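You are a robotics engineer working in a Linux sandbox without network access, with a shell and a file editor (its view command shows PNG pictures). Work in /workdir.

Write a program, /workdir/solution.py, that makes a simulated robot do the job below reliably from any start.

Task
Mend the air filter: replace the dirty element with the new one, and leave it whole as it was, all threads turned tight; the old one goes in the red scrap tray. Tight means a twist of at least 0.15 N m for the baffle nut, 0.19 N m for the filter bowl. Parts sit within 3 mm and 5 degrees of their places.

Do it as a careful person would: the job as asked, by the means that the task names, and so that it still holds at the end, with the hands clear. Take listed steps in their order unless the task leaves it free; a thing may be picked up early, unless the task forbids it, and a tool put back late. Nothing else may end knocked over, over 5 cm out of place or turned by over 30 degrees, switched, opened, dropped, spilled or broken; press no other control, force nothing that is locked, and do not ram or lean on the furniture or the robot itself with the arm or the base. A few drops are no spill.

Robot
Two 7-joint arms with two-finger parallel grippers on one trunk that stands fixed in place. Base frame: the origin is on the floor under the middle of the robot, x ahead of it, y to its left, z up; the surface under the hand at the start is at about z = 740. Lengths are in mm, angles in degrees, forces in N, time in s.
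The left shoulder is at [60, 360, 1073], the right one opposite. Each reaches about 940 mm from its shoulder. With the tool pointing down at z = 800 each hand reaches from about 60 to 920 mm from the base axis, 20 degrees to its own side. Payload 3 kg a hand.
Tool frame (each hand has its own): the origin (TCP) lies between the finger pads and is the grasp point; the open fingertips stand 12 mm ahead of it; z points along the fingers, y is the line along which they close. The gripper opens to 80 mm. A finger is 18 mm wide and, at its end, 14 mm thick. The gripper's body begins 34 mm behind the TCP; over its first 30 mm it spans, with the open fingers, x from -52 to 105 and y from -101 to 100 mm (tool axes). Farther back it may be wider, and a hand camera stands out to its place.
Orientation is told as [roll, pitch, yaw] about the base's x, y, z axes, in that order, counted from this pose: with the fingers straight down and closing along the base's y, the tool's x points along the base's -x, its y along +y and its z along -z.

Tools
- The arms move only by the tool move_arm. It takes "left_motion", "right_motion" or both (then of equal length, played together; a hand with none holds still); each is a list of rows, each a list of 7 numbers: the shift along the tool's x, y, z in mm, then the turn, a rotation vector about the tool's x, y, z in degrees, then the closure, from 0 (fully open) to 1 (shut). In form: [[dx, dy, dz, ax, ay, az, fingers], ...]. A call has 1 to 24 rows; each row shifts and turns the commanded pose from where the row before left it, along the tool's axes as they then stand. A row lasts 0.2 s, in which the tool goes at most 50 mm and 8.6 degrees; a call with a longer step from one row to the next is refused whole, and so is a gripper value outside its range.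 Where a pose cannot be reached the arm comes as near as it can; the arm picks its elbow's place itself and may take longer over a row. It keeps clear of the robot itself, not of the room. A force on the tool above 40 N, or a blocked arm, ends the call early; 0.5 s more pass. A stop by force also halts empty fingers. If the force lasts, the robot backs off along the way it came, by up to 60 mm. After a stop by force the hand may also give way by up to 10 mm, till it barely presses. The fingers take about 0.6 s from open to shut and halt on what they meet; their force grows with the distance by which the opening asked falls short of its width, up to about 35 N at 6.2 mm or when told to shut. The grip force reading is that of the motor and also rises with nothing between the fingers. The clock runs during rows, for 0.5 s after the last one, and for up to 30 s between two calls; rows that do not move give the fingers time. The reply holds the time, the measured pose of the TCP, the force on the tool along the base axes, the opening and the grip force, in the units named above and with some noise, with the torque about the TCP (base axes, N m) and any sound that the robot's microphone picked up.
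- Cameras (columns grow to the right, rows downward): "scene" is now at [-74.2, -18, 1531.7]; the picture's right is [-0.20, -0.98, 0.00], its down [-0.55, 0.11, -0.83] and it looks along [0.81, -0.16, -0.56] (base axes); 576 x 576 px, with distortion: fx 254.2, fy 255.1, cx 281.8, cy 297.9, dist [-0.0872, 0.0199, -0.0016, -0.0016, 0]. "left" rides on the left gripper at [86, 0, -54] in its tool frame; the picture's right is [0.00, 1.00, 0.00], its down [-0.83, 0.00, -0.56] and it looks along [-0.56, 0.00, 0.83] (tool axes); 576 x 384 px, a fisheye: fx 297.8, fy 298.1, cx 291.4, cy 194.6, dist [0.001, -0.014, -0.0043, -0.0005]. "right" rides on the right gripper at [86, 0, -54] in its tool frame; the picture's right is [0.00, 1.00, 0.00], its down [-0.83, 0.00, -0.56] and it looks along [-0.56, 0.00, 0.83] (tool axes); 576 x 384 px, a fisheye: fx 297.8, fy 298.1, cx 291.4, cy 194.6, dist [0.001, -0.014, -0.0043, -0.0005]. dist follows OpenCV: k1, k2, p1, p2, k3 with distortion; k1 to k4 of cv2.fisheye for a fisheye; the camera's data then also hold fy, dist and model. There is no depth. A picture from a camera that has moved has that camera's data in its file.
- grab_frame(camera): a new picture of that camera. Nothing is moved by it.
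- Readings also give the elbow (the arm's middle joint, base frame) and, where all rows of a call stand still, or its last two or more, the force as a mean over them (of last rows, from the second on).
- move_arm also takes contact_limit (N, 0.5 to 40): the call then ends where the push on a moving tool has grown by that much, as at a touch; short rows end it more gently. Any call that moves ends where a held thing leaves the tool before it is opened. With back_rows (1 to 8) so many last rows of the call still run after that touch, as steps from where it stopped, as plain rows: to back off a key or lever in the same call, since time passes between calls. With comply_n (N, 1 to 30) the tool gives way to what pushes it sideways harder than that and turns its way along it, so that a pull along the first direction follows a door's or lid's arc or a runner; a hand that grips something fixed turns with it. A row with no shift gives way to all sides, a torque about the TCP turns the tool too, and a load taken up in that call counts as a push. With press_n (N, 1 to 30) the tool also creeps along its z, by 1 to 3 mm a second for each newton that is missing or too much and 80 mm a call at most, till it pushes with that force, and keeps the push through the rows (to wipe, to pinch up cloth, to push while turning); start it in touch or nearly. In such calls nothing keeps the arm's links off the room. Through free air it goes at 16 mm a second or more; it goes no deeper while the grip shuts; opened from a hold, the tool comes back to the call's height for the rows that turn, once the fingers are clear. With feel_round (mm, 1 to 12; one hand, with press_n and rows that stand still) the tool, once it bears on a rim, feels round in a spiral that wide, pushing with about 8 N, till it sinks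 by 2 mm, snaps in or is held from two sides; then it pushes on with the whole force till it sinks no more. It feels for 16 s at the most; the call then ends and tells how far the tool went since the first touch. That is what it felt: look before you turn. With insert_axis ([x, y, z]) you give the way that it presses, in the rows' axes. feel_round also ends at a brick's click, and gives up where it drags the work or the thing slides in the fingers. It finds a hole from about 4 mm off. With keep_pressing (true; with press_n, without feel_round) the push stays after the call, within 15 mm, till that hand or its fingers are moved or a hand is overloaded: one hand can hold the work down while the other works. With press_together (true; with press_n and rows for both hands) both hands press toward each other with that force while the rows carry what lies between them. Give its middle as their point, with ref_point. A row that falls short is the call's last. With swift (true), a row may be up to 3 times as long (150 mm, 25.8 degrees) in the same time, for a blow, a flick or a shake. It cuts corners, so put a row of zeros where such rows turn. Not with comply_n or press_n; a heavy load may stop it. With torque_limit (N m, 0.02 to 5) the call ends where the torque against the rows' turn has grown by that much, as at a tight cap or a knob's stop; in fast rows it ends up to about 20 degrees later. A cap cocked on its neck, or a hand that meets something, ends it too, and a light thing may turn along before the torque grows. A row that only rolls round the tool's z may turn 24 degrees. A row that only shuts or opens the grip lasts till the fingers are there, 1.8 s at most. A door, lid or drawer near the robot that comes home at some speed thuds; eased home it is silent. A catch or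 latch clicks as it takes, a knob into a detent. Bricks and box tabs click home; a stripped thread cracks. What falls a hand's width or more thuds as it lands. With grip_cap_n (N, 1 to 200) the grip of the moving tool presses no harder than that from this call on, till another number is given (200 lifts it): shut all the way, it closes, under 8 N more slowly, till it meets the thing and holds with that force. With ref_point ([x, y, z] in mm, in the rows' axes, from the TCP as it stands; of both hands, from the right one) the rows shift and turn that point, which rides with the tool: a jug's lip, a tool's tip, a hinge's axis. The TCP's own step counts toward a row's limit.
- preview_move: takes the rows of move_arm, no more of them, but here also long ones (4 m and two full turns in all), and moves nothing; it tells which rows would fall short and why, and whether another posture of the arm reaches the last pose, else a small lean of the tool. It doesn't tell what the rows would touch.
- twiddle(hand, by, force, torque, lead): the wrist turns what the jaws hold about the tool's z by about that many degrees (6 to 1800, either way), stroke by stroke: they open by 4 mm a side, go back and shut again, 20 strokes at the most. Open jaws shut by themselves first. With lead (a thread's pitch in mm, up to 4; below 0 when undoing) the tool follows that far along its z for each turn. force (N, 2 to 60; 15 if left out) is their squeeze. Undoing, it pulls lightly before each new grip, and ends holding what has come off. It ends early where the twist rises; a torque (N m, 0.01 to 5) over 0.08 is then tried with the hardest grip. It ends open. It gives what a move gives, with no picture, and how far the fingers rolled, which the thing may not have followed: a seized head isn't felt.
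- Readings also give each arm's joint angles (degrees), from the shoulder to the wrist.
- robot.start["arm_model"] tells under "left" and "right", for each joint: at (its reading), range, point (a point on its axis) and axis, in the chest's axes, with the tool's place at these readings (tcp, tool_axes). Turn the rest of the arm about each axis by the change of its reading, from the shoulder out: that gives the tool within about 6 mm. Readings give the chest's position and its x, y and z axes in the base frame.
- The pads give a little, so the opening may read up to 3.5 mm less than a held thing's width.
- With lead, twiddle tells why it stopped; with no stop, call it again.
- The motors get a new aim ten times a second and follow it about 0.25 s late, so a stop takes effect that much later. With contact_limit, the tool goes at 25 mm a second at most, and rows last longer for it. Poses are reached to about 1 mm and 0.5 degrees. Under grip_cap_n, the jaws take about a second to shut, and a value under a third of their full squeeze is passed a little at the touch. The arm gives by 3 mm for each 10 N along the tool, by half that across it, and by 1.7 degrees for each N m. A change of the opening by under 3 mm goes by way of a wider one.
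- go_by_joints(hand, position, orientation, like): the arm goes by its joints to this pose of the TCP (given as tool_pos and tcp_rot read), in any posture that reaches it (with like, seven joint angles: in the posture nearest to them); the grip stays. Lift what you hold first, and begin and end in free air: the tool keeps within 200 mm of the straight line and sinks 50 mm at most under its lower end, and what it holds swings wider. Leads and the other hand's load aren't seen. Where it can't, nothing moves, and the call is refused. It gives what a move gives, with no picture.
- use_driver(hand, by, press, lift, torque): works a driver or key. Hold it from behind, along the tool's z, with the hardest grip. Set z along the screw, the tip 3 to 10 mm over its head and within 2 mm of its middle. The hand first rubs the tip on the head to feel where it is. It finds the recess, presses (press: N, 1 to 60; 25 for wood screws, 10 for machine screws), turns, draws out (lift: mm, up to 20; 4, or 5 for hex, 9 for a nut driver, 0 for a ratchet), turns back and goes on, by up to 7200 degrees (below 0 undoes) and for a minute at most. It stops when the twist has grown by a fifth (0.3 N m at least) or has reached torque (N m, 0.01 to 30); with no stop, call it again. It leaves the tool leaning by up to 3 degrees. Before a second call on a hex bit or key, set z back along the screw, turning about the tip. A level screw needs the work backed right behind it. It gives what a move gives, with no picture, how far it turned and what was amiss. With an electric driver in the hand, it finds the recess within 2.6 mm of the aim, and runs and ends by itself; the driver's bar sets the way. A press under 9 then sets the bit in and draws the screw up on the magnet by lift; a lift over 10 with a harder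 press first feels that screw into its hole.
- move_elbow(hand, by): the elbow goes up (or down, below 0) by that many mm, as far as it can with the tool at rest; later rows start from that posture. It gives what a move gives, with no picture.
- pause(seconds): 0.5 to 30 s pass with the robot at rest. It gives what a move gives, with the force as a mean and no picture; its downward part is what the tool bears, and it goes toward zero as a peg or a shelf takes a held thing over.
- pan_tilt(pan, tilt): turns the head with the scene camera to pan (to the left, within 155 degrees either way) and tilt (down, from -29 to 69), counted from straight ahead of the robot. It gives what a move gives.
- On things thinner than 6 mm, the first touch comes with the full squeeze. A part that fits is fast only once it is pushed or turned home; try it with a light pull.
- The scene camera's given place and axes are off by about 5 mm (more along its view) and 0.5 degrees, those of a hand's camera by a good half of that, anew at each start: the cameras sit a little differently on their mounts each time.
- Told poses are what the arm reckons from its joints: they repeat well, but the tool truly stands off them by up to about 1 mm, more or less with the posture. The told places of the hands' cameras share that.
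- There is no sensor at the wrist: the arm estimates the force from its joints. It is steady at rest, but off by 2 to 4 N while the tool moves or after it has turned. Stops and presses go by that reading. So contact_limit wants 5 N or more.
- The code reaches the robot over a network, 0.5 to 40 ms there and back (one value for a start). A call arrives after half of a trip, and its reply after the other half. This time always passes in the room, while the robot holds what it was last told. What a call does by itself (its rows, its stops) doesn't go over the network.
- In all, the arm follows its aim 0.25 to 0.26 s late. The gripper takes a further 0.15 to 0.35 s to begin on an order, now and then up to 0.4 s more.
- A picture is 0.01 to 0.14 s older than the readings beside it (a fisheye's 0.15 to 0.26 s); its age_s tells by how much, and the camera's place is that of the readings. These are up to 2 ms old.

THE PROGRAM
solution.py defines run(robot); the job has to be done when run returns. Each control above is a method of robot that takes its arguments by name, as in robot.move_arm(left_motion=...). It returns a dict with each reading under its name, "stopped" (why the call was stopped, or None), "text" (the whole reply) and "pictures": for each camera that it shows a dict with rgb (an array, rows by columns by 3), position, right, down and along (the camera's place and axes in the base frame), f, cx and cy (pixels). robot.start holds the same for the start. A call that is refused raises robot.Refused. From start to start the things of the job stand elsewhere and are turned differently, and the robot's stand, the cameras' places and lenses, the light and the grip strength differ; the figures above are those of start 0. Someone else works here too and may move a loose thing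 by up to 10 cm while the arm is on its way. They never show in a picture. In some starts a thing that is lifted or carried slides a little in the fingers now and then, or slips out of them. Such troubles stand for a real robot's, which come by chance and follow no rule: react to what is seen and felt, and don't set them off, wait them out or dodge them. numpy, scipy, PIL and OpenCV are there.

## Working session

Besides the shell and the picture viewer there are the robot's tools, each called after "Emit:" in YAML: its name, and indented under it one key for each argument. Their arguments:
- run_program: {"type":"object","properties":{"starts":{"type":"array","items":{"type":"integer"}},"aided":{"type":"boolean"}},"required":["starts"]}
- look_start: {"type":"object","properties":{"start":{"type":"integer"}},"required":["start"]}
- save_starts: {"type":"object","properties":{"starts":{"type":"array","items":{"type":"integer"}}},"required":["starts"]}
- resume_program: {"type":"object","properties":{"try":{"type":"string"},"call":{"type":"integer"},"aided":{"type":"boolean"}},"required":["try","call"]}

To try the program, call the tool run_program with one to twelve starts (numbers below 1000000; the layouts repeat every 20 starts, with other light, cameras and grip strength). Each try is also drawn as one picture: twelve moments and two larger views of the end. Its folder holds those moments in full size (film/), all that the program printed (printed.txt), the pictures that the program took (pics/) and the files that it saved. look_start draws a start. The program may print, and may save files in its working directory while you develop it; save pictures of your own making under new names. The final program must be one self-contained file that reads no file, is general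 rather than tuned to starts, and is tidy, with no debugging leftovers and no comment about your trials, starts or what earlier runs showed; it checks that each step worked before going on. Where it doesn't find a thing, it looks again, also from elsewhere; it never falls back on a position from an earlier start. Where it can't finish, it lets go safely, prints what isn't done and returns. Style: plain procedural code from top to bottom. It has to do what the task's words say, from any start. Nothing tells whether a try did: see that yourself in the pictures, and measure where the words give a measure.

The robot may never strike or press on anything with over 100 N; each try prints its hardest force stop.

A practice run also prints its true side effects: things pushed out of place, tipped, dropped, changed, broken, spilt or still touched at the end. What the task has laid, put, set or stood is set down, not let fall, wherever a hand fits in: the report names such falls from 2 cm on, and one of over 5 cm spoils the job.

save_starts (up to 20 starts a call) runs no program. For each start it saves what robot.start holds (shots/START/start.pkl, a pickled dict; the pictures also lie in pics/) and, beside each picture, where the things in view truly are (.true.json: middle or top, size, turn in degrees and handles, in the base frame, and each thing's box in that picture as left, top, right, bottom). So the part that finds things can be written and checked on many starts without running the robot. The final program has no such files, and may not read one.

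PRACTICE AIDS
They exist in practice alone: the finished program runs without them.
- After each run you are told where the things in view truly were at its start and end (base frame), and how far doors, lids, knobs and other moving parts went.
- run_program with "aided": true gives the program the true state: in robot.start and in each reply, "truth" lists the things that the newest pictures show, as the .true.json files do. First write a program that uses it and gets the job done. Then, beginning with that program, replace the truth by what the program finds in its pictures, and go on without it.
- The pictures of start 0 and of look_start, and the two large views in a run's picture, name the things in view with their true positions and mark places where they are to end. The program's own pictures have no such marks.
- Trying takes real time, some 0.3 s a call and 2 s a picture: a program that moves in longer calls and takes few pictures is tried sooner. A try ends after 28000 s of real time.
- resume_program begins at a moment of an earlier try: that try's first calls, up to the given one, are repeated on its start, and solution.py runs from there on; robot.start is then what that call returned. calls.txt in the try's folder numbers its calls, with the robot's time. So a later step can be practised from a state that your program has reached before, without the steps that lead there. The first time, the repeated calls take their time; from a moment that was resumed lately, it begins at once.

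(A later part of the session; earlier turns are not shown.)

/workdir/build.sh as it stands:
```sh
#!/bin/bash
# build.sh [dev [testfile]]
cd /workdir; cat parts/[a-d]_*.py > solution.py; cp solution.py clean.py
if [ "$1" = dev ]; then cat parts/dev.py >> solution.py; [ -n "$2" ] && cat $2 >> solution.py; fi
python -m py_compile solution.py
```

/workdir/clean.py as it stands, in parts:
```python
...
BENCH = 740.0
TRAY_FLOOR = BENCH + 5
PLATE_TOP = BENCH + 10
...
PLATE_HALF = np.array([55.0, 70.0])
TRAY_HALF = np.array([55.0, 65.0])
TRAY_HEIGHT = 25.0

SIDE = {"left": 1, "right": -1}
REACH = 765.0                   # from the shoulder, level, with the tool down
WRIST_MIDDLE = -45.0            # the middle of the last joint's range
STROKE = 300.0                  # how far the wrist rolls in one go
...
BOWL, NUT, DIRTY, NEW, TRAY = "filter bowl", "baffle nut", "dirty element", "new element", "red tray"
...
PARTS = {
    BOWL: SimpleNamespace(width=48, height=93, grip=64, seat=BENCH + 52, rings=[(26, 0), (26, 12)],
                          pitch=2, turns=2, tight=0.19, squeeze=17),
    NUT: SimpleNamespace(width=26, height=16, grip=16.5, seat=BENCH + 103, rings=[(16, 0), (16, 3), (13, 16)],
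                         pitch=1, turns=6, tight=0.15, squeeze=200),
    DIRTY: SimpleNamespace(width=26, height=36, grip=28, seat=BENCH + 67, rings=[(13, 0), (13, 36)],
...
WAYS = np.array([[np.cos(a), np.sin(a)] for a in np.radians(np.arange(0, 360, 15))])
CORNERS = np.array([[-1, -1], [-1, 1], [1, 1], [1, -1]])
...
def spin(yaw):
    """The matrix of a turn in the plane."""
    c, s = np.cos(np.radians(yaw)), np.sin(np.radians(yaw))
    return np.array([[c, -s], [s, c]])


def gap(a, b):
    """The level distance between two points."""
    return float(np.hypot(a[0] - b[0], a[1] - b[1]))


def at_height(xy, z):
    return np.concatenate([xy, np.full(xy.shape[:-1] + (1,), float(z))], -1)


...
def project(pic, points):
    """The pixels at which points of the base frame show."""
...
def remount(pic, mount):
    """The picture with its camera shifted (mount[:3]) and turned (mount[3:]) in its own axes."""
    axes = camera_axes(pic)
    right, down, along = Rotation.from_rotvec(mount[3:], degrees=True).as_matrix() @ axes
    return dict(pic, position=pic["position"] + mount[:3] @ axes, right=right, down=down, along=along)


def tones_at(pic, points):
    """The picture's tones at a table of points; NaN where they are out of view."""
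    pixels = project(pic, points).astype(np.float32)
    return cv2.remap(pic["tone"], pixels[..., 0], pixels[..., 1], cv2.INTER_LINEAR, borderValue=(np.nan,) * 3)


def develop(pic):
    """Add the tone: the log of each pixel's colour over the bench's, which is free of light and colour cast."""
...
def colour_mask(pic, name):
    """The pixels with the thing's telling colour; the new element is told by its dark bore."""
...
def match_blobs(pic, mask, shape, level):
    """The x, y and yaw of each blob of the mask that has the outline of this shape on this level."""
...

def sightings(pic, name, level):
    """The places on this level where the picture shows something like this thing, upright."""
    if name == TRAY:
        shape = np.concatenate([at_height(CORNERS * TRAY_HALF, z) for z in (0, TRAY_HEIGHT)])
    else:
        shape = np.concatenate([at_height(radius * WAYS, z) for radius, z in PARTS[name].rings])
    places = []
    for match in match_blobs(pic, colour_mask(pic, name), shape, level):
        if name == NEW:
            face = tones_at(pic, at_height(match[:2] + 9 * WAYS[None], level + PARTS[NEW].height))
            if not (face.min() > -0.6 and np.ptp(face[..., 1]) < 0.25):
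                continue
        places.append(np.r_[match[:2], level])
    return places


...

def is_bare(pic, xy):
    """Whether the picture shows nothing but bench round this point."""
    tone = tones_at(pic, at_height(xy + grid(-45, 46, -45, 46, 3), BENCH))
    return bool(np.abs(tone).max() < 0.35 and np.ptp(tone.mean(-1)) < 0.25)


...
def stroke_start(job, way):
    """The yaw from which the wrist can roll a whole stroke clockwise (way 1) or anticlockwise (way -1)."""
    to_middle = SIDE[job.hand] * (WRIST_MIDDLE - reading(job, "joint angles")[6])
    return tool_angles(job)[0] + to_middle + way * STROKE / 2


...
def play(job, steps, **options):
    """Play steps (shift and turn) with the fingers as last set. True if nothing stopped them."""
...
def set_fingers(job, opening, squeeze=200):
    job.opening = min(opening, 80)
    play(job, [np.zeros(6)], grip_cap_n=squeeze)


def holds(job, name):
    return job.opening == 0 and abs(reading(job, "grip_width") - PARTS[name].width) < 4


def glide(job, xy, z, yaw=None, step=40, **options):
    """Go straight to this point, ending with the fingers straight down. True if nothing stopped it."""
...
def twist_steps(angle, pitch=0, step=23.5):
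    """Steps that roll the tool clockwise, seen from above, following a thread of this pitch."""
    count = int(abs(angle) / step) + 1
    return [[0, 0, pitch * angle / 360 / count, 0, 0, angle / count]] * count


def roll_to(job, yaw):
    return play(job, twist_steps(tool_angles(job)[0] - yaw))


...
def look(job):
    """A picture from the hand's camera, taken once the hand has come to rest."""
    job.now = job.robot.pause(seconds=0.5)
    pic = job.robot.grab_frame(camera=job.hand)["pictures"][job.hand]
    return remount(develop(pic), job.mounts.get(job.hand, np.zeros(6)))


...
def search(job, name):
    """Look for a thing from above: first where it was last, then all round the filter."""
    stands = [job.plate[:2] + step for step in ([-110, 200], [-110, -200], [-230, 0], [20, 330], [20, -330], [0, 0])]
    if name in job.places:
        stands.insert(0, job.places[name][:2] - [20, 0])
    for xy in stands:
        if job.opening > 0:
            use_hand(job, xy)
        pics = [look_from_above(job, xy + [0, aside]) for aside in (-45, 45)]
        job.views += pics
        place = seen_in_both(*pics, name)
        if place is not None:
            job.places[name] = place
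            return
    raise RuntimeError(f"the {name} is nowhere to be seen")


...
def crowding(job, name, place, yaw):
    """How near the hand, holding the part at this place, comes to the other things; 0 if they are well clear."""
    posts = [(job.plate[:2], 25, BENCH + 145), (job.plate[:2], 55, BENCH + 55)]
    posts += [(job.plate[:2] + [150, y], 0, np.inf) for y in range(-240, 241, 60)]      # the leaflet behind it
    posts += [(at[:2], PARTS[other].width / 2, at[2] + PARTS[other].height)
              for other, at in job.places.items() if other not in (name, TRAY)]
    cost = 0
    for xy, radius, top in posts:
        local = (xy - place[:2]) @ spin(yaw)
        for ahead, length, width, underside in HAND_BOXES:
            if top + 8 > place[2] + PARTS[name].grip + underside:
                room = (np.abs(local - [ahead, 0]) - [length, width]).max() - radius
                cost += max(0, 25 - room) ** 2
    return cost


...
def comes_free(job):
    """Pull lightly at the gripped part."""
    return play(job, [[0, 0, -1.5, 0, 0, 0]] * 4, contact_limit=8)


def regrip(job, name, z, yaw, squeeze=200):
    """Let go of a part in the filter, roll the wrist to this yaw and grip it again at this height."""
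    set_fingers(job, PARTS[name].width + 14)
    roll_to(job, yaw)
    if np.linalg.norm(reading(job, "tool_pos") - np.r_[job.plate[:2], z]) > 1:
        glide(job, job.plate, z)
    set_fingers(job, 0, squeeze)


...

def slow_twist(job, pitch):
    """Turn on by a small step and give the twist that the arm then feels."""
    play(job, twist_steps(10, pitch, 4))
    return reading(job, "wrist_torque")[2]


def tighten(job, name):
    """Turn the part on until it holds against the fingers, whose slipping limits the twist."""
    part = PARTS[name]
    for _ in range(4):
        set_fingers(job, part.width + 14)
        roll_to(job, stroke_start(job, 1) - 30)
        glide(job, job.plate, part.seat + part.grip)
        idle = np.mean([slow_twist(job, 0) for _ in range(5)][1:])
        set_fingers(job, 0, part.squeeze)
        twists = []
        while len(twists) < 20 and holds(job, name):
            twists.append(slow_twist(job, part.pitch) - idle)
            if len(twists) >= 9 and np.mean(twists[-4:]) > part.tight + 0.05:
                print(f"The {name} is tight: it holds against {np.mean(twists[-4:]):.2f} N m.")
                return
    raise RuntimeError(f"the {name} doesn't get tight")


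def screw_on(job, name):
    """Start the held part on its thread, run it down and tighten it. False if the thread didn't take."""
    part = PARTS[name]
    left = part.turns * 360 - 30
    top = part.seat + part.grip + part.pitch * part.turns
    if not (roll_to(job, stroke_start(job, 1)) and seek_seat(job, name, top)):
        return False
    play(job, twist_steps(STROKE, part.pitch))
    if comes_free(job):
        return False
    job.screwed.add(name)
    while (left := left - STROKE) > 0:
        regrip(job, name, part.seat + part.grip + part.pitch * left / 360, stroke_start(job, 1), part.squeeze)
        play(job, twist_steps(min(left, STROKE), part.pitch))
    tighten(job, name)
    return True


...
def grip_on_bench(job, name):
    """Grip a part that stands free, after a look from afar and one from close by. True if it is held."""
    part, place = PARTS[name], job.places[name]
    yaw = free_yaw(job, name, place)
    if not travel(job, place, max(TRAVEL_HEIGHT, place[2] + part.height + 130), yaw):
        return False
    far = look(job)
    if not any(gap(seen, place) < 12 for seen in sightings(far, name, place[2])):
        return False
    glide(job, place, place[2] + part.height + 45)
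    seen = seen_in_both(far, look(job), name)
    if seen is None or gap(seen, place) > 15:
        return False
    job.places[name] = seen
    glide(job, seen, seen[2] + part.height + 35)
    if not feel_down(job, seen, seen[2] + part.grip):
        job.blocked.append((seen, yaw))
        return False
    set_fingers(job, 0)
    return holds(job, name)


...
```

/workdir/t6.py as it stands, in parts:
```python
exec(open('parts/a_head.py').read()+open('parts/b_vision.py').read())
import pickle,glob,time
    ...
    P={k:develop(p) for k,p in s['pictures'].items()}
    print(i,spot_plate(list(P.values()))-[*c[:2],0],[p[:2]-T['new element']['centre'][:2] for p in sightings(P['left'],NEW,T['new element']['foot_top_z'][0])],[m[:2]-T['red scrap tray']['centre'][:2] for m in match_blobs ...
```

Emit:
run_program:
  starts: [9]
  aided: true

```text
start 9: the program ran to its end; ended at 75 s after 52 calls; force stops 0; side effects: none; picture: runs/013_start9/film.png
truly, at the start (base frame, mm): new element middle [726.0, 193.0, 758.0], turned 107.0 degrees; baffle nut middle [603.0, -90.0, 851.0], turned -90.0 degrees; filter bowl middle [603.0, -90.0, 839.0], turned -90.0 degrees; dirty element middle [603.0, -90.0, 825.0], turned -90.0 degrees; red scrap tray top [599.0, -332.0, 745.0], turned -76.0 degrees; white spares tray middle [593.0, 169.0, 747.0], turned -96.0 degrees; red scrap tray middle [599.0, -332.0, 752.0], turned -76.0 degrees; orange t-shirt middle [602.0, 441.0, 780.0], its own corners (two of the hem, then the upper outer ends) [[646.0, 382.0, 745.0], [598.0, 418.0, 745.0], [609.0, 540.0, 745.0], [685.0, 402.0, 745.0]], the middle of its top edge [595.0, 466.0, 801.0], 17% lying open; leaflet middle [807.0, -60.0, 873.0], turned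 -94.0 degrees; filter head middle [603.0, -90.0, 795.0], turned -90.0 degrees; shirt basket middle [600.0, 445.0, 765.0], turned -90.0 degrees; blue t-shirt middle [602.0, -619.0, 780.0], its own corners (two of the hem, then the upper outer ends) [[646.0, -678.0, 745.0], [598.0, -642.0, 745.0], [609.0, -520.0, 745.0], [685.0, -658.0, 745.0]], the middle of its top edge [595.0, -594.0, 801.0], 17% lying open; shirt basket middle [600.0, -615.0, 765.0], turned -90.0 degrees
truly, at the end (base frame, mm): new element middle [726.0, 193.0, 758.0], turned 107.0 degrees; baffle nut middle [603.0, -90.0, 851.0], turned -90.0 degrees; filter bowl middle [603.0, -90.0, 839.0], turned -90.0 degrees; dirty element middle [603.0, -90.0, 825.0], turned -90.0 degrees; red scrap tray top [599.0, -332.0, 745.0], turned -76.0 degrees; filter head middle [603.0, -90.0, 795.0], turned -90.0 degrees; red scrap tray middle [599.0, -332.0, 752.0], turned -76.0 degrees; white spares tray middle [593.0, 169.0, 747.0], turned -96.0 degrees; orange t-shirt middle [602.0, 441.0, 780.0], its own corners (two of the hem, then the upper outer ends) [[646.0, 382.0, 745.0], [598.0, 418.0, 745.0], [609.0, 540.0, 745.0], [685.0, 402.0, 745.0]], the middle of its top edge [595.0, 466.0, 801.0], 17% lying open; leaflet middle [807.0, -60.0, 873.0], turned -94.0 degrees; shirt basket middle [600.0, 445.0, 765.0], turned -90.0 degrees
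tracked [[0.24, 0.52, 0.31], [0.19, 0.28, 0.49], [0.45, 0.09, 0.49], [0.4, 0.23, 0.43]] [[-0.1, -0.1, 0.4], [0.0, 0.1, -0.1], [0.2, -0.3, 0.3], [0.3, -0.2, -0.0], [0.2, -0.2, -0.3], [0.3, -0.1, -0.5]]
measured [[0.52, 0.65, 0.59], [0.39, 0.33, 0.33], [0.39, 0.4, 0.61], [0.43, 0.37, 0.35]] [[0.0, 0.2, -0.2], [-0.1, -0.2, 0.0], [-0.1, 0.3, -0.2], [-0.1, -0.1, -0.0], [0.3, -0.1, 0.1], [0.0, -0.1, -0.3]]
, 16.3]
left_elbow: [191.0, 327.2, 1370.0]
right_tool_pos: [419.8, -149.9, 752.1]
right_tcp_rot: [-0.1, 0.2, -0.2]
right_wrist_force: [0.4, -0.6, -0.4]
right_wrist_torque: [0.09, 0.07, 0.1]
right_grip_width: 80.1
right_finger_force: 0.1
right_joint angles: [17.9, 23.8, 7.7, 148.9, -21.7, 8.3, 46.7]
right_elbow: [248.9, -286.9, 1328.9]
right joints allow a turn about the tool's z of: [140.0, -290.0]
chest position: [-0.0, -0.1, 1072.8]
chest axes: [[1.0, 0.0, 0.0], [0.0, 1.0, 0.0001], [0.0, -0.0001, 1.0]]
head pan, tilt: [-1.4, 40.0]
stopped in row 6 (right hand): the force on the tool changed by as much as was asked; the commanded pose now lies on the row's line, as far along as the tool got
```

```bash
cd /workdir && python - <<'EOF'
def sub(f,a,b):
    s=open(f).read(); assert s.count(a)==1,(f,a,s.count(a)); open(f,'w').write(s.replace(a,b))
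def between(f,a,b,new):
    s=open(f).read(); i=s.index(a); j=s.index(b,i); open(f,'w').write(s[:i]+new+s[j:])
V,J='parts/b_vision.py','parts/d_job.py'
between(V,'def sightings','def is_bare','''def rings_a_bore(pic, xy, level):
    """Whether a dark spot has an even, light face round it, with mostly plain ground farther out."""
    face = tones_at(pic, at_height(xy + 9 * WAYS[None], level + PARTS[NEW].height))
    ground = tones_at(pic, at_height(xy + np.array([35 * WAYS, 50 * WAYS]), level))
    plain = (ground.min(-1) > -0.5) & (np.ptp(ground, axis=-1) < 0.2)
    return face.min() > -0.6 and np.ptp(face[..., 1]) < 0.25 and plain.mean() > 0.5


def sightings(pic, name, level):
    """The places on this level where the picture shows something like this thing, upright."""
    if name == TRAY:
        shape = np.concatenate([at_height(CORNERS * TRAY_HALF, z) for z in (0, TRAY_HEIGHT)])
    else:
        shape = np.concatenate([at_height(radius * WAYS, z) for radius, z in PARTS[name].rings])
    return [np.r_[match[:2], level] for match in match_blobs(pic, colour_mask(pic, name), shape, level)
            if name != NEW or rings_a_bore(pic, match[:2], level)]


def can_stand(plate, place):
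    """Whether a thing can stand there: not where the leaflet is, and at the plate's height only on the plate."""
    ahead, aside = place[:2] - plate[:2]
    on_plate = np.all(np.abs((place[:2] - plate[:2]) @ spin(plate[2])) < PLATE_HALF)
    return on_plate == (place[2] == PLATE_TOP) and (ahead < LEAFLET_BEHIND - 30 or abs(aside) > LEAFLET_HALF)


def seen_in_both(first, second, name, plate):
    """The place at which two pictures from different points agree on the thing, or None."""
    pairs = [(gap(a, b), b) for level in (BENCH, TRAY_FLOOR, PLATE_TOP)
             for a in sightings(first, name, level) if can_stand(plate, a) for b in sightings(second, name, level)]
    miss, place = min(pairs, key=lambda pair: pair[0], default=(np.inf, None))
    return place if miss < 3 else None


''')
sub('parts/a_head.py','TRAY_HEIGHT = 25.0\n','TRAY_HEIGHT = 25.0\nLEAFLET_BEHIND = 150            # the leaflet stands about so far behind the filter\nLEAFLET_HALF = 240\n')
sub(J,'seen_in_both(*pics, name)','seen_in_both(*pics, name, job.plate)')
sub(J,'seen_in_both(far, look(job), name)','seen_in_both(far, look(job), name, job.plate)')
sub(J,'[(job.plate[:2] + [150, y], 0, np.inf) for y in range(-240, 241, 60)]      # the leaflet behind it','[(job.plate[:2] + [LEAFLET_BEHIND, y], 0, np.inf) for y in np.linspace(-LEAFLET_HALF, LEAFLET_HALF, 9)]')
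between(J,'def regrip','def slow_twist','''def regrip(job, name, way, squeeze=200):
    """Let go of a part in the filter, roll the wrist back for a new stroke and grip it again."""
    set_fingers(job, PARTS[name].width + 14)
    roll_to(job, stroke_start(job, way))
    set_fingers(job, 0, squeeze)


def turn_part(job, name, angle, push):
    """Turn the gripped part along its thread, leaning on it by so many mm, which steadies the loose filter."""
    lean = np.array([0, 0, push, 0, 0, 0])
    play(job, [lean, *twist_steps(angle, PARTS[name].pitch), -lean])


def unscrew(job, name):
    """Undo the gripped part stroke by stroke. Towards the thread's end a light pull draws it out."""
    left = PARTS[name].turns * 360 - 70
    while left > STROKE - 100:
        turn_part(job, name, -min(left, STROKE), 1.5)
        left -= STROKE
        regrip(job, name, -1)
    turn_part(job, name, -max(left, 0), 1.5)
    for _ in range(8):
        play(job, [[0, 0, -1.5, 0, 0, 0], *twist_steps(-100, PARTS[name].pitch)])
        if comes_free(job) or not holds(job, name):
            return
        glide(job, job.plate, PARTS[name].seat + PARTS[name].grip + PARTS[name].pitch * PARTS[name].turns)
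        regrip(job, name, -1)
    raise RuntimeError(f"the {name} doesn't come off")


''')
between(J,'    play(job, twist_steps(STROKE, part.pitch))','    tighten(job, name)','''    turn_part(job, name, STROKE, 1)
    if comes_free(job):
        return False
    job.screwed.add(name)
    while (left := left - STROKE) > 0:
        regrip(job, name, 1, part.squeeze)
        turn_part(job, name, min(left, STROKE), 1.5)
''')
open('ed.py','w').write('''def sub(f,a,b):
    s=open(f).read(); assert s.count(a)==1,(f,a,s.count(a)); open(f,'w').write(s.replace(a,b))
def between(f,a,b,new):
    s=open(f).read(); i=s.index(a); j=s.index(b,i) if b else len(s); open(f,'w').write(s[:i]+new+s[j:])
H,V,M,J='parts/a_head.py','parts/b_vision.py','parts/c_motion.py','parts/d_job.py'
''')
EOF
./build.sh dev; cat > t7.py <<'EOF'
import sys,pickle,glob,time
from clean import *
load=lambda f: pickle.load(open(f,'rb'))
np.set_printoptions(precision=1,suppress=True,linewidth=200)
for f in sorted(sum((glob.glob(a) for a in sys.argv[1:]),[])):
    d=load(f); p=develop(d['pic']); m=d.get('mount')
    if m is not None: p=remount(p,m)
    out=[]
    for n in (NEW,NUT,BOWL,DIRTY,TRAY):
        t=d['truth'].get(n if n!=TRAY else 'red scrap tray')
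        lv=t['foot_top_z'][0] if t and t['foot_top_z'][0]<760 else 740
        S=sightings(p,n,lv)
        good=[s for s in S if t and gap(s,t['centre'])<12]; bad=[s for s in S if not(t and gap(s,t['centre'])<12)]
        if good: out.append(f"{n[:3]} {good[0][:2]-t['centre'][:2]}")
        elif t and t['foot_top_z'][0]<760: out.append(f"{n[:3]} -")
        out+=[f"FALSE {n[:3]} {b[:2]}" for b in bad]
    print(f[5:].replace('snap_','')[:-4],'' if m is not None else 'uncal',*out,sep=' | ')
EOF
python t7.py 'runs/012_start9/snap_0*' 'runs/012_start9/snap_1[0-4]*' 'runs/009_start*/snap*_far*' 'runs/009_start*/snap*_near*' 'runs/009_start*/snap*_park*'
```

```text
009_start11/037_parked_fil | uncal | new [1.7 6.4] | fil - | red -
009_start11/079_parked_baf | uncal | new [2.  4.2] | baf [-1.   2.2] | fil - | red -
009_start11/083_far_dir | uncal | new [0.7 1.5] | baf - | fil - | red [ 0.4 -3. ]
009_start11/086_near_dir | uncal | new [-1.   2.9] | baf - | fil - | FALSE fil [1039.4  122.6] | red -
009_start11/098_parked_dir | uncal | new [5.1 3.3] | baf [2.9 0.9] | fil - | dir [0.8 1.3] | red -
009_start11/104_far_dir | uncal | new - | baf [-2.3  5.8] | fil [-1.6  5.8] | dir [-0.7  4.8] | red [0.1 3.1]
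009_start11/107_near_dir | uncal | new [-5.  -1.6] | baf - | fil [-3.5  2.8] | dir [-2.1 -0. ] | red -
009_start11/119_parked_dir | uncal | new - | baf - | fil - | dir [-2.  -0.2] | red -
009_start11/125_far_new | uncal | new [-0.2  2.1] | baf [-1.1  2. ] | fil - | dir - | red -
009_start11/128_near_new | uncal | new [-0.  -0.5] | baf [-0.8 -0.7] | fil - | dir - | red -
009_start11/147_far_baf | uncal | FALSE new [709.2 313.5] | baf [-1.2  1.9] | fil [-1.6  1.6] | dir [ 0.3 -2.2] | red -
009_start11/150_near_baf | uncal | baf [1.1 0.9] | fil [-0.3 -0.5] | dir - | FALSE dir [ 733.4 -208.3] | red - | FALSE red [ 748.6 -196.2]
009_start11/242_far_fil | uncal | FALSE new [ 756.8 -295.5] | fil [-1.9  0.8] | dir - | red -
009_start11/245_near_fil | uncal | fil [-0.6  1.1] | dir - | red -
009_start4/038_parked_fil | uncal | new [-5.4 -2. ] | fil [-2.5  1.6] | red -
009_start4/077_parked_baf | uncal | new [-4.  -1.8] | baf - | fil [-1.6  2.8] | red [-0.8 -0. ]
009_start4/081_far_dir | uncal | new - | FALSE new [597.6 207.2] | baf - | fil - | red [-0.2  2.9]
009_start4/084_near_dir | uncal | new - | baf - | fil - | FALSE fil [848.9  30.9] | red [-0.4  1.5]
009_start4/099_parked_dir | uncal | new - | baf - | fil - | dir [-1.4  1.6] | red [0.1 2.5]
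009_start4/103_far_new | uncal | new [-2.7  1.3] | baf [-3.4  3.5] | fil [-0.7  3.1] | dir [-3.5  6.5] | FALSE red [ 604.8 -302.8]
009_start4/106_near_new | uncal | new [-3.5  2.7] | baf [-2.   4.8] | fil - | dir - | red -
012_start9/005_look_from_above_new | uncal | new - | red -
012_start9/008_look_from_above_new | uncal | new [-0.5  1.3] | FALSE new [808.6 -33.2] | FALSE new [596.6 144. ] | red -
012_start9/011_look_from_above_new | uncal | new - | FALSE red [ 597.6 -331.7]
012_start9/014_look_from_above_new | uncal | new [-3.1  0.7] | FALSE baf [ 676.4 -185.9]
012_start9/017_look_from_above_new | uncal | new - | red [0.5 0.9]
012_start9/020_look_from_above_new | uncal | new - | red [-6.3  2.3]
012_start9/023_look_from_above_red | uncal | new - | red [-1.9 -0.1]
012_start9/026_look_from_above_red | uncal | new - | red [-0.1  1. ]
012_start9/029_look_from_above_fil | uncal | new [-1.1  0.9] | red [-1.2  0.3]
012_start9/032_calibrate_fil | uncal | new [-0.6 -0.5] | red [ 0.4 -0.3]
012_start9/036_calibrate_fil | uncal | new - | FALSE fil [ 770.8 -191.5] | red -
012_start9/040_calibrate_fil | uncal | new - | red [-0.6 -3.3]
012_start9/044_hover_over_filter_fil |  | new [-2.3 -3.3] | red [-0.6 -0.6]
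012_start9/071_hover_over_filter_baf |  | new [-2.3 -2.5] | fil - | red [-0.9 -0.6]
012_start9/122_hover_over_filter_dir |  | new [-2.5 -2.9] | baf - | fil - | red [-1.2 -0.4]
012_start9/130_put_in_tray_dir |  | new - | baf - | fil - | red [-0.2  0.9]
012_start9/138_put_in_tray_dir |  | new - | baf - | fil - | dir [-2.3 -0. ] | red [-0.2 -0.4]
012_start9/141_grip_on_bench_new |  | new - | baf - | fil [ 1.3 -1.1] | dir - | red -
012_start9/146_look_from_above_new |  | new - | baf - | fil - | dir - | red -
012_start9/149_look_from_above_new |  | new [-0.6 -3.2] | FALSE new [824.  -30.6] | baf - | fil - | dir - | red -
```

Emit:
run_program:
  starts: [9]
  aided: true

```text
start 9: the program ran to its end; ended at 311 s after 234 calls; force stops 0; side effects: none; picture: runs/014_start9/film.png
truly, at the start (base frame, mm): new element middle [726.0, 193.0, 758.0], turned 107.0 degrees; baffle nut middle [603.0, -90.0, 851.0], turned -90.0 degrees; filter bowl middle [603.0, -90.0, 839.0], turned -90.0 degrees; dirty element middle [603.0, -90.0, 825.0], turned -90.0 degrees; red scrap tray top [599.0, -332.0, 745.0], turned -76.0 degrees; white spares tray middle [593.0, 169.0, 747.0], turned -96.0 degrees; red scrap tray middle [599.0, -332.0, 752.0], turned -76.0 degrees; orange t-shirt middle [602.0, 441.0, 780.0], its own corners (two of the hem, then the upper outer ends) [[646.0, 382.0, 745.0], [598.0, 418.0, 745.0], [609.0, 540.0, 745.0], [685.0, 402.0, 745.0]], the middle of its top edge [595.0, 466.0, 801.0], 17% lying open; leaflet middle [807.0, -60.0, 873.0], turned -94.0 degrees; filter head middle [603.0, -90.0, 795.0], turned -90.0 degrees; shirt basket middle [600.0, 445.0, 765.0], turned -90.0 degrees; blue t-shirt middle [602.0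, -619.0, 780.0], its own corners (two of the hem, then the upper outer ends) [[646.0, -678.0, 745.0], [598.0, -642.0, 745.0], [609.0, -520.0, 745.0], [685.0, -658.0, 745.0]], the middle of its top edge [595.0, -594.0, 801.0], 17% lying open; shirt basket middle [600.0, -615.0, 765.0], turned -90.0 degrees
truly, at the end (base frame, mm): new element middle [603.0, -91.0, 825.0], turned 156.0 degrees; baffle nut middle [517.0, -44.0, 748.0], turned -122.0 degrees; filter bowl middle [464.0, -148.0, 786.0], turned -162.0 degrees; dirty element middle [600.0, -330.0, 763.0], turned -89.0 degrees; red scrap tray top [599.0, -332.0, 745.0], turned -76.0 degrees; orange t-shirt middle [602.0, 441.0, 780.0], its own corners (two of the hem, then the upper outer ends) [[646.0, 382.0, 745.0], [598.0, 418.0, 745.0], [609.0, 540.0, 745.0], [685.0, 402.0, 745.0]], the middle of its top edge [595.0, 466.0, 801.0], 17% lying open; shirt basket middle [600.0, 445.0, 765.0], turned -90.0 degrees; blue t-shirt middle [602.0, -619.0, 780.0], its own corners (two of the hem, then the upper outer ends) [[646.0, -678.0, 745.0], [598.0, -642.0, 745.0], [609.0, -520.0, 745.0], [685.0, -658.0, 745.0]], the middle of its top edge [595.0, -594.0, 801.0], 17% lying open; red scrap tray middle [599.0, -332.0, 752.0], turned -76.0 degrees; shirt basket middle [600.0, -615.0, 765.0], turned -90.0 degrees; white spares tray middle [593.0, 169.0, 747.0], turned -96.0 degrees
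Stopped: the baffle nut is nowhere to be seen. Not done: screw the baffle nut tight; screw the filter bowl tight.
```

```bash
cd /workdir; grep "unscrew" runs/014_start9/log.txt | grep -v "regrip" | cut -c1-220;  awk '$1>=134 || /MOVED/' runs/014_start9/log.txt | cut -c1-240 | head -60; ls runs/014_start9 | grep snap | tail -24
```

```text
38 41.2 r turn_part<unscrew<grip_in_filter [604.1, -89.7, 857.1] [0.0, 0.0, -134.7] F [3.8, 5.0, 5.0] Tz -0.19 w 47.2 j7 -170.6 ('fil', 603, -90, 840, -150, 0) (603, -90, -90) 
42 50.3 r turn_part<unscrew<grip_in_filter [603.7, -89.3, 859.1] [0.1, 0.0, -110.0] F [5.0, 6.2, 5.4] Tz -0.09 w 47.2 j7 -193.5 ('fil', 603, -90, 842, 150, 0) (603, -90, -90) 
46 57.7 r turn_part<unscrew<grip_in_filter [602.3, -90.8, 858.8] [0.0, -0.1, 1.7] F [-2.0, -1.8, 3.9] Tz -0.1 w 47.2 j7 31.8 ('fil', 603, -90, 842, -160, 0) (603, -90, -90) 
47 59.4 r unscrew<grip_in_filter [603.5, -91.0, 860.7] [0.0, 0.6, 101.8] F [0.5, 2.7, 6.3] Tz -0.2 w 47.2 j7 -59.2 ('fil', 603, -89, 844, -60, 1) (603, -90, -90) 
48 60.7 r comes_free<unscrew<grip_in_filter [603.2, -89.6, 866.7] [0.0, 0.3, 101.6] F [-0.3, 0.2, -1.3] Tz 0.13 w 47.2 j7 -59.4 ('fil', 603, -88, 850, -60, 0) (603, -90, -90) 
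64 83.8 r turn_part<unscrew<grip_in_filter [603.7, -90.4, 859.7] [0.2, 0.1, -131.0] F [2.5, 7.7, 4.5] Tz -0.11 w 25.2 j7 -170.5 ('baf', 603, -90, 852, -150, 0) (603, -90, -90) 
68 92.4 r turn_part<unscrew<grip_in_filter [603.5, -89.6, 860.8] [0.3, -0.1, -106.6] F [0.4, 4.9, 6.1] Tz 0.15 w 25.2 j7 -193.0 ('baf', 603, -90, 853, 150, 0) (603, -90, -90) 
72 101.0 r turn_part<unscrew<grip_in_filter [603.3, -90.4, 862.2] [0.0, -0.1, -104.6] F [0.6, 3.0, 5.7] Tz 0.0 w 25.2 j7 -195.1 ('baf', 603, -90, 853, 89, 0) (603, -90, -90) 
76 109.9 r turn_part<unscrew<grip_in_filter [603.2, -90.6, 863.6] [0.2, 0.0, -104.7] F [0.8, 4.0, 4.7] Tz -0.21 w 25.2 j7 -194.8 ('baf', 603, -90, 854, 28, 0) (603, -90, -90) 
80 118.7 r turn_part<unscrew<grip_in_filter [603.1, -90.7, 864.6] [0.3, 0.0, -104.4] F [-0.6, 2.5, 5.9] Tz 0.04 w 25.2 j7 -195.0 ('baf', 603, -90, 855, -31, 0) (603, -90, -90) 
84 128.0 r turn_part<unscrew<grip_in_filter [603.4, -90.1, 866.2] [0.2, -0.1, -104.1] F [2.8, 6.7, 3.7] Tz -0.12 w 25.2 j7 -195.3 ('baf', 603, -90, 856, -92, 0) (603, -90, -90) 
88 136.6 r turn_part<unscrew<grip_in_filter [603.5, -90.2, 867.5] [0.2, -0.1, -114.5] F [2.3, 6.3, 4.0] Tz 0.0 w 25.2 j7 -185.5 ('baf', 603, -90, 857, -162, 0) (603, -90, -90) 
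92 143.3 r turn_part<unscrew<grip_in_filter [602.9, -90.1, 867.9] [-0.5, -0.2, -45.0] F [-3.4, -2.5, 3.2] Tz 0.08 w 25.2 j7 79.0 ('baf', 603, -90, 857, -162, 0) (603, -90, -90) 
93 145.1 r unscrew<grip_in_filter [603.5, -89.8, 870.4] [-0.4, 0.1, 54.8] F [1.5, 4.0, 5.9] Tz -0.08 w 25.2 j7 -11.1 ('baf', 604, -88, 859, -63, 0) (603, -90, -90) 
94 146.4 r comes_free<unscrew<grip_in_filter [603.2, -89.6, 875.7] [-0.4, 0.1, 54.7] F [-0.3, 2.4, 0.4] Tz -0.08 w 25.2 j7 -11.3 ('baf', 603, -88, 865, -63, 0) (603, -90, -90) 
135 pic look<calibrate [603.1 -89.8  -0. ] [727.5 191.6 740. ]
136 197.2 l roll_to<travel<grip_on_bench [604.0, -89.8, 929.2] [-0.2, -0.4, -49.6] F [-1.1, -1.7, 0.1] Tz -0.05 w 56.0 j7 -0.2 ('new', 726, 193, 758, 107, 0) (603, -90, -90) 
137 199.4 l glide<travel<grip_on_bench [728.5, 191.0, 916.4] [0.0, -0.1, -50.3] F [-1.2, -0.2, 0.1] Tz 0.05 w 56.0 j7 -27.1 ('new', 726, 193, 758, 107, 0) (603, -90, -90) 
139 pic look<grip_on_bench [ 6.029e+02 -8.970e+01  2.000e-01] [727.5 191.6 740. ]
140 201.5 l glide<grip_on_bench [727.9, 192.3, 821.8] [0.1, 0.0, -50.2] F [0.9, -2.8, -0.7] Tz -0.22 w 56.0 j7 -25.3 ('new', 726, 193, 758, 107, 0) (603, -90, -90) 
142 pic look<grip_on_bench [ 6.029e+02 -8.970e+01  2.000e-01] [727.5 191.6 740. ]
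143 203.4 l glide<grip_on_bench [724.1, 194.9, 811.0] [0.1, 0.0, -50.2] F [0.1, -2.3, 0.4] Tz 0.0 w 56.0 j7 -25.2 ('new', 726, 193, 758, 107, 0) (603, -90, -90) 
144 205.2 l glide<feel_down<grip_on_bench [724.0, 194.2, 782.6] [0.1, 0.0, -50.2] F [-1.0, 2.3, 1.7] Tz 0.07 w 56.0 j7 -24.7 ('new', 726, 193, 758, 107, 0) (603, -90, -90) 
145 206.7 l glide<feel_down<grip_on_bench [724.2, 195.2, 768.2] [0.1, 0.0, -50.2] F [-1.3, -1.2, -0.9] Tz -0.04 w 56.0 j7 -24.6 ('new', 726, 193, 758, 107, 0) (603, -90, -90) 
146 208.5 l set_fingers<grip_on_bench [724.3, 195.2, 768.3] [-0.1, 0.2, -50.2] F [-1.2, -1.5, -2.4] Tz -0.12 w 25.5 j7 -24.7 ('new', 726, 193, 758, 107, 0) (603, -90, -90) 
147 210.8 l glide<lift [724.7, 196.0, 902.3] [-0.2, 0.2, -50.2] F [0.4, -0.8, -4.6] Tz -0.22 w 25.5 j7 -27.4 ('new', 726, 194, 892, 107, 0) (603, -90, -90) 
148 213.8 l glide<travel<hover_over_filter [601.9, -89.2, 904.5] [-0.4, -0.2, -0.1] F [2.0, -1.0, -4.5] Tz -0.15 w 25.5 j7 46.5 ('new', 605, -90, 894, 157, 1) (603, -90, -90) 
150 pic look<hover_over_filter<put_in_filter [ 6.029e+02 -8.970e+01  2.000e-01] [724.1 195.2 740. ]
151 216.7 l glide<feel_down<seek_seat [602.9, -89.4, 878.9] [0.1, -0.1, -0.1] F [-0.1, 0.0, 2.1] Tz 0.09 w 25.5 j7 46.9 ('new', 606, -90, 869, 157, 0) (603, -90, -90) ['stopped in row 7 (left hand): the force on the tool changed by as much'
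152 219.8 l seek_seat<put_in_filter [602.2, -89.0, 867.1] [-0.1, 0.1, -0.1] F [-2.1, -0.1, 4.4] Tz 0.14 w 25.5 j7 46.8 ('new', 605, -89, 857, 157, 0) (603, -90, -90) ['the left tool went since the first touch: [-0.5, 0.5, -11.5]', 'stopped 
153 220.8 l glide<feel_down<seek_seat [602.2, -89.1, 867.1] [-0.1, 0.1, -0.1] F [-0.9, 0.0, -0.5] Tz -0.02 w 25.5 j7 46.8 ('new', 605, -89, 857, 157, 0) (603, -90, -90) ['stopped in row 2 (left hand): the force on the tool changed by as muc
154 222.7 l glide<lift [602.3, -90.0, 902.9] [-0.1, 0.1, -0.1] F [0.4, -1.6, -1.1] Tz -0.16 w 25.5 j7 46.4 ('new', 605, -90, 893, 157, 0) (603, -90, -90) 
155 224.6 l glide<travel<set_down [343.1, -68.9, 901.7] [0.2, -0.3, 0.0] F [2.3, -1.3, -0.1] Tz -0.03 w 25.5 j7 62.0 ('new', 346, -69, 891, 157, 0) (603, -90, -90) 
156 225.7 l glide<set_down<put_on_bench [343.0, -70.5, 814.2] [-0.1, 0.0, 0.0] F [0.7, -2.2, -1.8] Tz -0.08 w 25.5 j7 68.4 ('new', 346, -71, 804, 157, 0) (603, -90, -90) 
157 227.8 l glide<feel_down<set_down [344.5, -69.5, 776.9] [-0.1, 0.0, 0.0] F [-1.4, 1.1, 2.1] Tz 0.12 w 25.5 j7 70.5 ('new', 347, -70, 767, 157, 0) (603, -90, -90) 
158 229.3 l glide<feel_down<set_down [343.5, -70.5, 768.2] [-0.1, 0.0, 0.0] F [1.9, -0.3, -1.4] Tz 0.01 w 25.5 j7 71.1 ('new', 346, -71, 758, 157, 0) (603, -90, -90) ['stopped in row 5 (left hand): the force on the tool changed by as much']
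159 230.4 l set_fingers<let_go<set_down [343.5, -70.5, 768.2] [-0.1, 0.0, 0.0] F [1.9, 0.1, -1.1] Tz 0.01 w 52.5 j7 71.1 ('new', 346, -71, 758, 157, 0) (603, -90, -90) 
160 232.1 l glide<let_go<set_down [344.1, -70.0, 915.3] [0.2, 0.3, 0.0] F [0.8, 0.7, -4.3] Tz -0.18 w 52.5 j7 60.4 ('new', 346, -71, 758, 157, 0) (603, -90, -90) 
161 233.4 l glide<travel<grip_on_bench [343.6, -70.8, 914.9] [0.2, -0.1, 0.0] F [0.7, 1.6, -2.3] Tz -0.11 w 56.3 j7 61.1 ('new', 346, -71, 758, 157, 0) (603, -90, -90) 
163 pic look<grip_on_bench [ 6.036e+02 -8.980e+01  3.000e-01] [343.6 -69.8 740. ]
164 235.6 l glide<grip_on_bench [343.3, -69.8, 820.8] [-0.2, -0.1, -0.1] F [2.1, -0.1, -1.1] Tz -0.05 w 56.3 j7 67.6 ('new', 346, -71, 758, 157, 0) (603, -90, -90) 
166 pic look<grip_on_bench [ 6.036e+02 -8.980e+01  3.000e-01] [343.6 -69.8 740. ]
167 237.5 l glide<grip_on_bench [342.6, -70.8, 811.3] [-0.2, -0.1, 0.0] F [1.6, 1.7, -1.2] Tz -0.02 w 56.3 j7 68.5 ('new', 346, -71, 758, 157, 0) (603, -90, -90) 
168 239.2 l glide<feel_down<grip_on_bench [342.8, -70.3, 783.1] [0.2, 0.3, -0.1] F [0.2, -2.8, -0.3] Tz 0.07 w 56.3 j7 69.9 ('new', 346, -71, 758, 157, 0) (603, -90, -90) 
169 240.9 l glide<feel_down<grip_on_bench [343.3, -71.2, 768.0] [0.2, -0.2, -0.1] F [-1.3, 1.8, 0.5] Tz -0.12 w 56.3 j7 71.4 ('new', 346, -71, 758, 157, 0) (603, -90, -90) 
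170 242.2 l set_fingers<grip_on_bench [343.3, -71.2, 767.9] [0.2, -0.2, -0.1] F [-1.0, 2.8, 0.8] Tz -0.14 w 25.5 j7 71.4 ('new', 346, -71, 758, 156, 0) (603, -90, -90) 
171 244.8 l glide<lift [343.1, -70.4, 902.8] [-0.4, 0.3, -0.1] F [-0.2, 2.5, -1.5] Tz -0.36 w 25.5 j7 60.8 ('new', 346, -71, 893, 156, 1) (603, -90, -90) 
172 246.7 l glide<travel<hover_over_filter [604.0, -90.2, 903.8] [0.0, 0.0, -0.2] F [-2.6, 1.6, -0.1] Tz -0.18 w 25.5 j7 45.6 ('new', 607, -90, 894, 156, 0) (603, -90, -90) 
174 pic look<hover_over_filter<put_in_filter [ 6.036e+02 -8.980e+01  3.000e-01] [342.8 -70.8 740. ]
175 249.7 l glide<feel_down<seek_seat [603.6, -90.1, 878.9] [0.0, -0.1, -0.2] F [1.7, -1.4, 1.2] Tz 0.19 w 25.5 j7 46.7 ('new', 607, -90, 869, 156, 0) (603, -90, -90) ['stopped in row 7 (left hand): the force on the tool changed by as much'
176 256.4 l seek_seat<put_in_filter [600.7, -90.1, 834.8] [0.2, -0.6, 0.2] F [1.9, 0.3, 2.0] Tz 0.12 w 25.5 j7 48.1 ('new', 603, -90, 825, 156, 0) (603, -90, -90) ['the left tool went since the first touch: [-3.2, 0.0, -44.0]', 'stopped in 
177 257.5 l glide<feel_down<seek_seat [600.8, -90.2, 834.9] [0.2, -0.5, 0.2] F [-0.7, 0.2, 0.9] Tz -0.01 w 25.5 j7 48.0 ('new', 604, -91, 825, 157, 0) (603, -90, -90) ['stopped in row 2 (left hand): the force on the tool changed by as much'
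178 258.6 l set_fingers<let_go<put_in_filter [600.8, -90.2, 834.8] [0.2, -0.5, 0.2] F [-0.9, -0.4, 0.5] Tz -0.02 w 52.5 j7 48.0 ('new', 603, -91, 825, 156, 0) (603, -90, -90) 
179 259.9 l glide<let_go<put_in_filter [600.8, -90.2, 914.6] [0.1, 0.0, 0.2] F [-1.5, 0.0, -1.4] Tz -0.12 w 52.5 j7 46.5 ('new', 603, -91, 825, 156, 0) (603, -90, -90) 
180 261.6 l glide<travel<grip_on_bench [462.9, 10.8, 914.9] [0.0, -0.2, 0.3] F [-0.6, -1.2, -0.8] Tz -0.2 w 56.3 j7 45.3 ('baf', 463, 11, 748, -117, 0) (603, -90, -90) 
182 pic look<grip_on_bench [ 6.034e+02 -8.980e+01  2.000e-01] [463.1  10.1 740. ]
   MOVED baffle nut [463.0, 11.0, 748.0] [488.0, -15.0, 748.0]
183 263.8 l glide<grip_on_bench [462.5, 8.9, 802.0] [-0.2, 0.2, -0.3] F [-1.8, 0.7, 0.1] Tz -0.15 w 56.3 j7 50.4 ('baf', 488, -15, 748, -122, 1) (603, -90, -90) 
   MOVED baffle nut [488.0, -15.0, 748.0] [517.0, -44.0, 748.0]
185 pic look<grip_on_bench [ 6.034e+02 -8.980e+01  2.000e-01] [463.1  10.1 740. ]
186 266.0 l set_fingers<let_go [462.8, 9.4, 801.8] [-0.3, 0.2, -0.2] F [-0.7, -0.4, -1.1] Tz -0.14 w 52.5 j7 50.4 ('baf', 517, -44, 748, -122, 0) (603, -90, -90) 
187 267.5 l glide<let_go [462.3, 9.3, 914.8] [0.1, 0.0, 0.2] F [1.2, 0.3, -2.1] Tz -0.28 w 52.5 j7 45.5 ('baf', 517, -44, 748, -122, 0) (603, -90, -90) 
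188 268.8 l glide<travel<look_from_above [443.0, -35.0, 1030.0] [0.0, -0.2, -0.3] F [-2.5, 2.3, -0.7] Tz -0.24 w 52.5 j7 46.8 ('baf', 517, -44, 748, -122, 0) (603, -90, -90) 
190 pic look<look_from_above<search [ 6.034e+02 -8.980e+01  2.000e-01] [463.1  10.1 740. ]
191 270.9 l glide<travel<look_from_above [442.8, 55.2, 1029.8] [-0.2, -0.2, -0.3] F [-1.3, -0.9, -0.4] Tz -0.2 w 52.5 j7 36.0 ('baf', 517, -44, 748, -122, 0) (603, -90, -90) 
193 pic look<look_from_above<search [ 6.034e+02 -8.980e+01  2.000e-01] [463.1  10.1 740. ]
194 272.9 l glide<travel<look_from_above [493.2, 64.8, 1030.3] [-0.1, 0.4, 0.1] F [-3.8, 0.3, -0.1] Tz -0.08 w 52.5 j7 33.7 ('baf', 517, -44, 748, -122, 0) (603, -90, -90) 
196 pic look<look_from_above<search [ 6.034e+02 -8.980e+01  2.000e-01] [463.1  10.1 740. ]
197 275.1 l glide<travel<look_from_above [493.8, 155.3, 1030.1] [0.2, 0.2, -0.4] F [-0.7, -2.0, -1.4] Tz -0.11 w 52.5 j7 23.5 ('baf', 517, -44, 748, -122, 0) (603, -90, -90) 
199 pic look<look_from_above<search [ 6.034e+02 -8.980e+01  2.000e-01] [463.1  10.1 740. ]
200 278.3 l glide<travel<stand_aside [448.9, 450.8, 1029.2] [-0.3, -0.3, 0.0] F [0.0, -2.2, 0.3] Tz -0.17 w 52.5 j7 -9.0 ('baf', 517, -44, 748, -122, 0)  
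201 279.6 r glide<travel<look_from_above [493.1, -334.6, 1030.3] [-0.2, 0.1, 0.0] F [-1.3, 1.5, 0.1] Tz 0.04 w 80.1 j7 -3.0 ('baf', 517, -44, 748, -122, 0) (603, -90, -90) 
203 pic look<look_from_above<search [ 6.034e+02 -8.980e+01  2.000e-01] [463.1  10.1 740. ]
204 281.8 r glide<travel<look_from_above [494.0, -244.9, 1029.3] [0.0, 0.1, -0.1] F [-0.2, 2.2, -1.8] Tz 0.03 w 80.1 j7 7.6 ('baf', 517, -44, 748, -122, 0) (603, -90, -90) 
206 pic look<look_from_above<search [ 6.034e+02 -8.980e+01  2.000e-01] [463.1  10.1 740. ]
snap_131_calibrate_new.pkl
snap_135_calibrate_new.pkl
snap_139_grip_on_bench_new.pkl
snap_142_grip_on_bench_new.pkl
snap_150_hover_over_filter_new.pkl
snap_163_grip_on_bench_new.pkl
snap_166_grip_on_bench_new.pkl
snap_174_hover_over_filter_new.pkl
snap_182_grip_on_bench_baf.pkl
snap_185_grip_on_bench_baf.pkl
snap_190_look_from_above_baf.pkl
snap_193_look_from_above_baf.pkl
snap_196_look_from_above_baf.pkl
snap_199_look_from_above_baf.pkl
snap_203_look_from_above_baf.pkl
snap_206_look_from_above_baf.pkl
snap_209_look_from_above_baf.pkl
snap_212_look_from_above_baf.pkl
snap_216_look_from_above_baf.pkl
snap_219_look_from_above_baf.pkl
snap_223_look_from_above_baf.pkl
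snap_226_look_from_above_baf.pkl
snap_229_look_from_above_baf.pkl
snap_232_look_from_above_baf.pkl
```

```bash
cd /workdir && cat > crop.py <<'EOF'
# crop.py name files... : zoomed crops round the true place, with the colour mask's outline and the true model
import sys,pickle,glob
from clean import *
from PIL import Image,ImageDraw
name={'new':NEW,'nut':NUT,'bowl':BOWL,'dirty':DIRTY,'tray':TRAY}[sys.argv[1]]
tiles=[]
for f in sys.argv[2:]:
    d=pickle.load(open(f,'rb')); p=develop(d['pic']); m=d.get('mount')
    if m is not None: p=remount(p,m)
    t=d['truth'].get(name if name!=TRAY else 'red scrap tray')
    if not t: continue
    c=np.array(t['centre']); uv=project(p,c); half=max(t['size'])*0.85*p['f']/np.linalg.norm(c-p['position']); k=160/half
    A=np.array([[-k,0,160+k*uv[0]],[0,-k,160+k*uv[1]]])
    im=cv2.warpAffine(p['rgb'],A,(320,320),flags=cv2.INTER_CUBIC); im=(255*(im/255.)**0.75).astype(np.uint8)
    mk=cv2.warpAffine(colour_mask(p,name).astype(np.float32),A,(320,320))>0.5
    cv2.drawContours(im,cv2.findContours(mk.astype(np.uint8),cv2.RETR_LIST,1)[0],-1,(255,255,0),1)
    if name!=TRAY and t['tilt']<10:
        for r,z in PARTS[name].rings:
            for q in project(p,at_height(c[:2]+r*WAYS,t['foot_top_z'][0]+z)): cv2.circle(im,tuple(int(round(a)) for a in A@[*q,1]),1,(255,0,0),-1)
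    a=Image.fromarray(im); ImageDraw.Draw(a).text((2,2),f[5:].replace('snap_','')[:30]+(' uncal' if m is None else ''),fill='cyan'); tiles.append(a)
W=Image.new('RGB',(320*min(5,len(tiles)),320*((len(tiles)+4)//5)))
for i,a in enumerate(tiles): W.paste(a,(i%5*320,i//5*320))
W.save('pics/%s.png'%sys.argv[1])
EOF
python crop.py new runs/014_start9/snap_{139,142,150,163,166}*.pkl runs/009_start*/snap*near_new.pkl runs/012_start9/snap_01[14]*; python crop.py nut runs/014_start9/snap_{182,190,193,196,203}*.pkl runs/009_start*/snap*{near,parked}_baf.pkl
```

```text
(no output)
```

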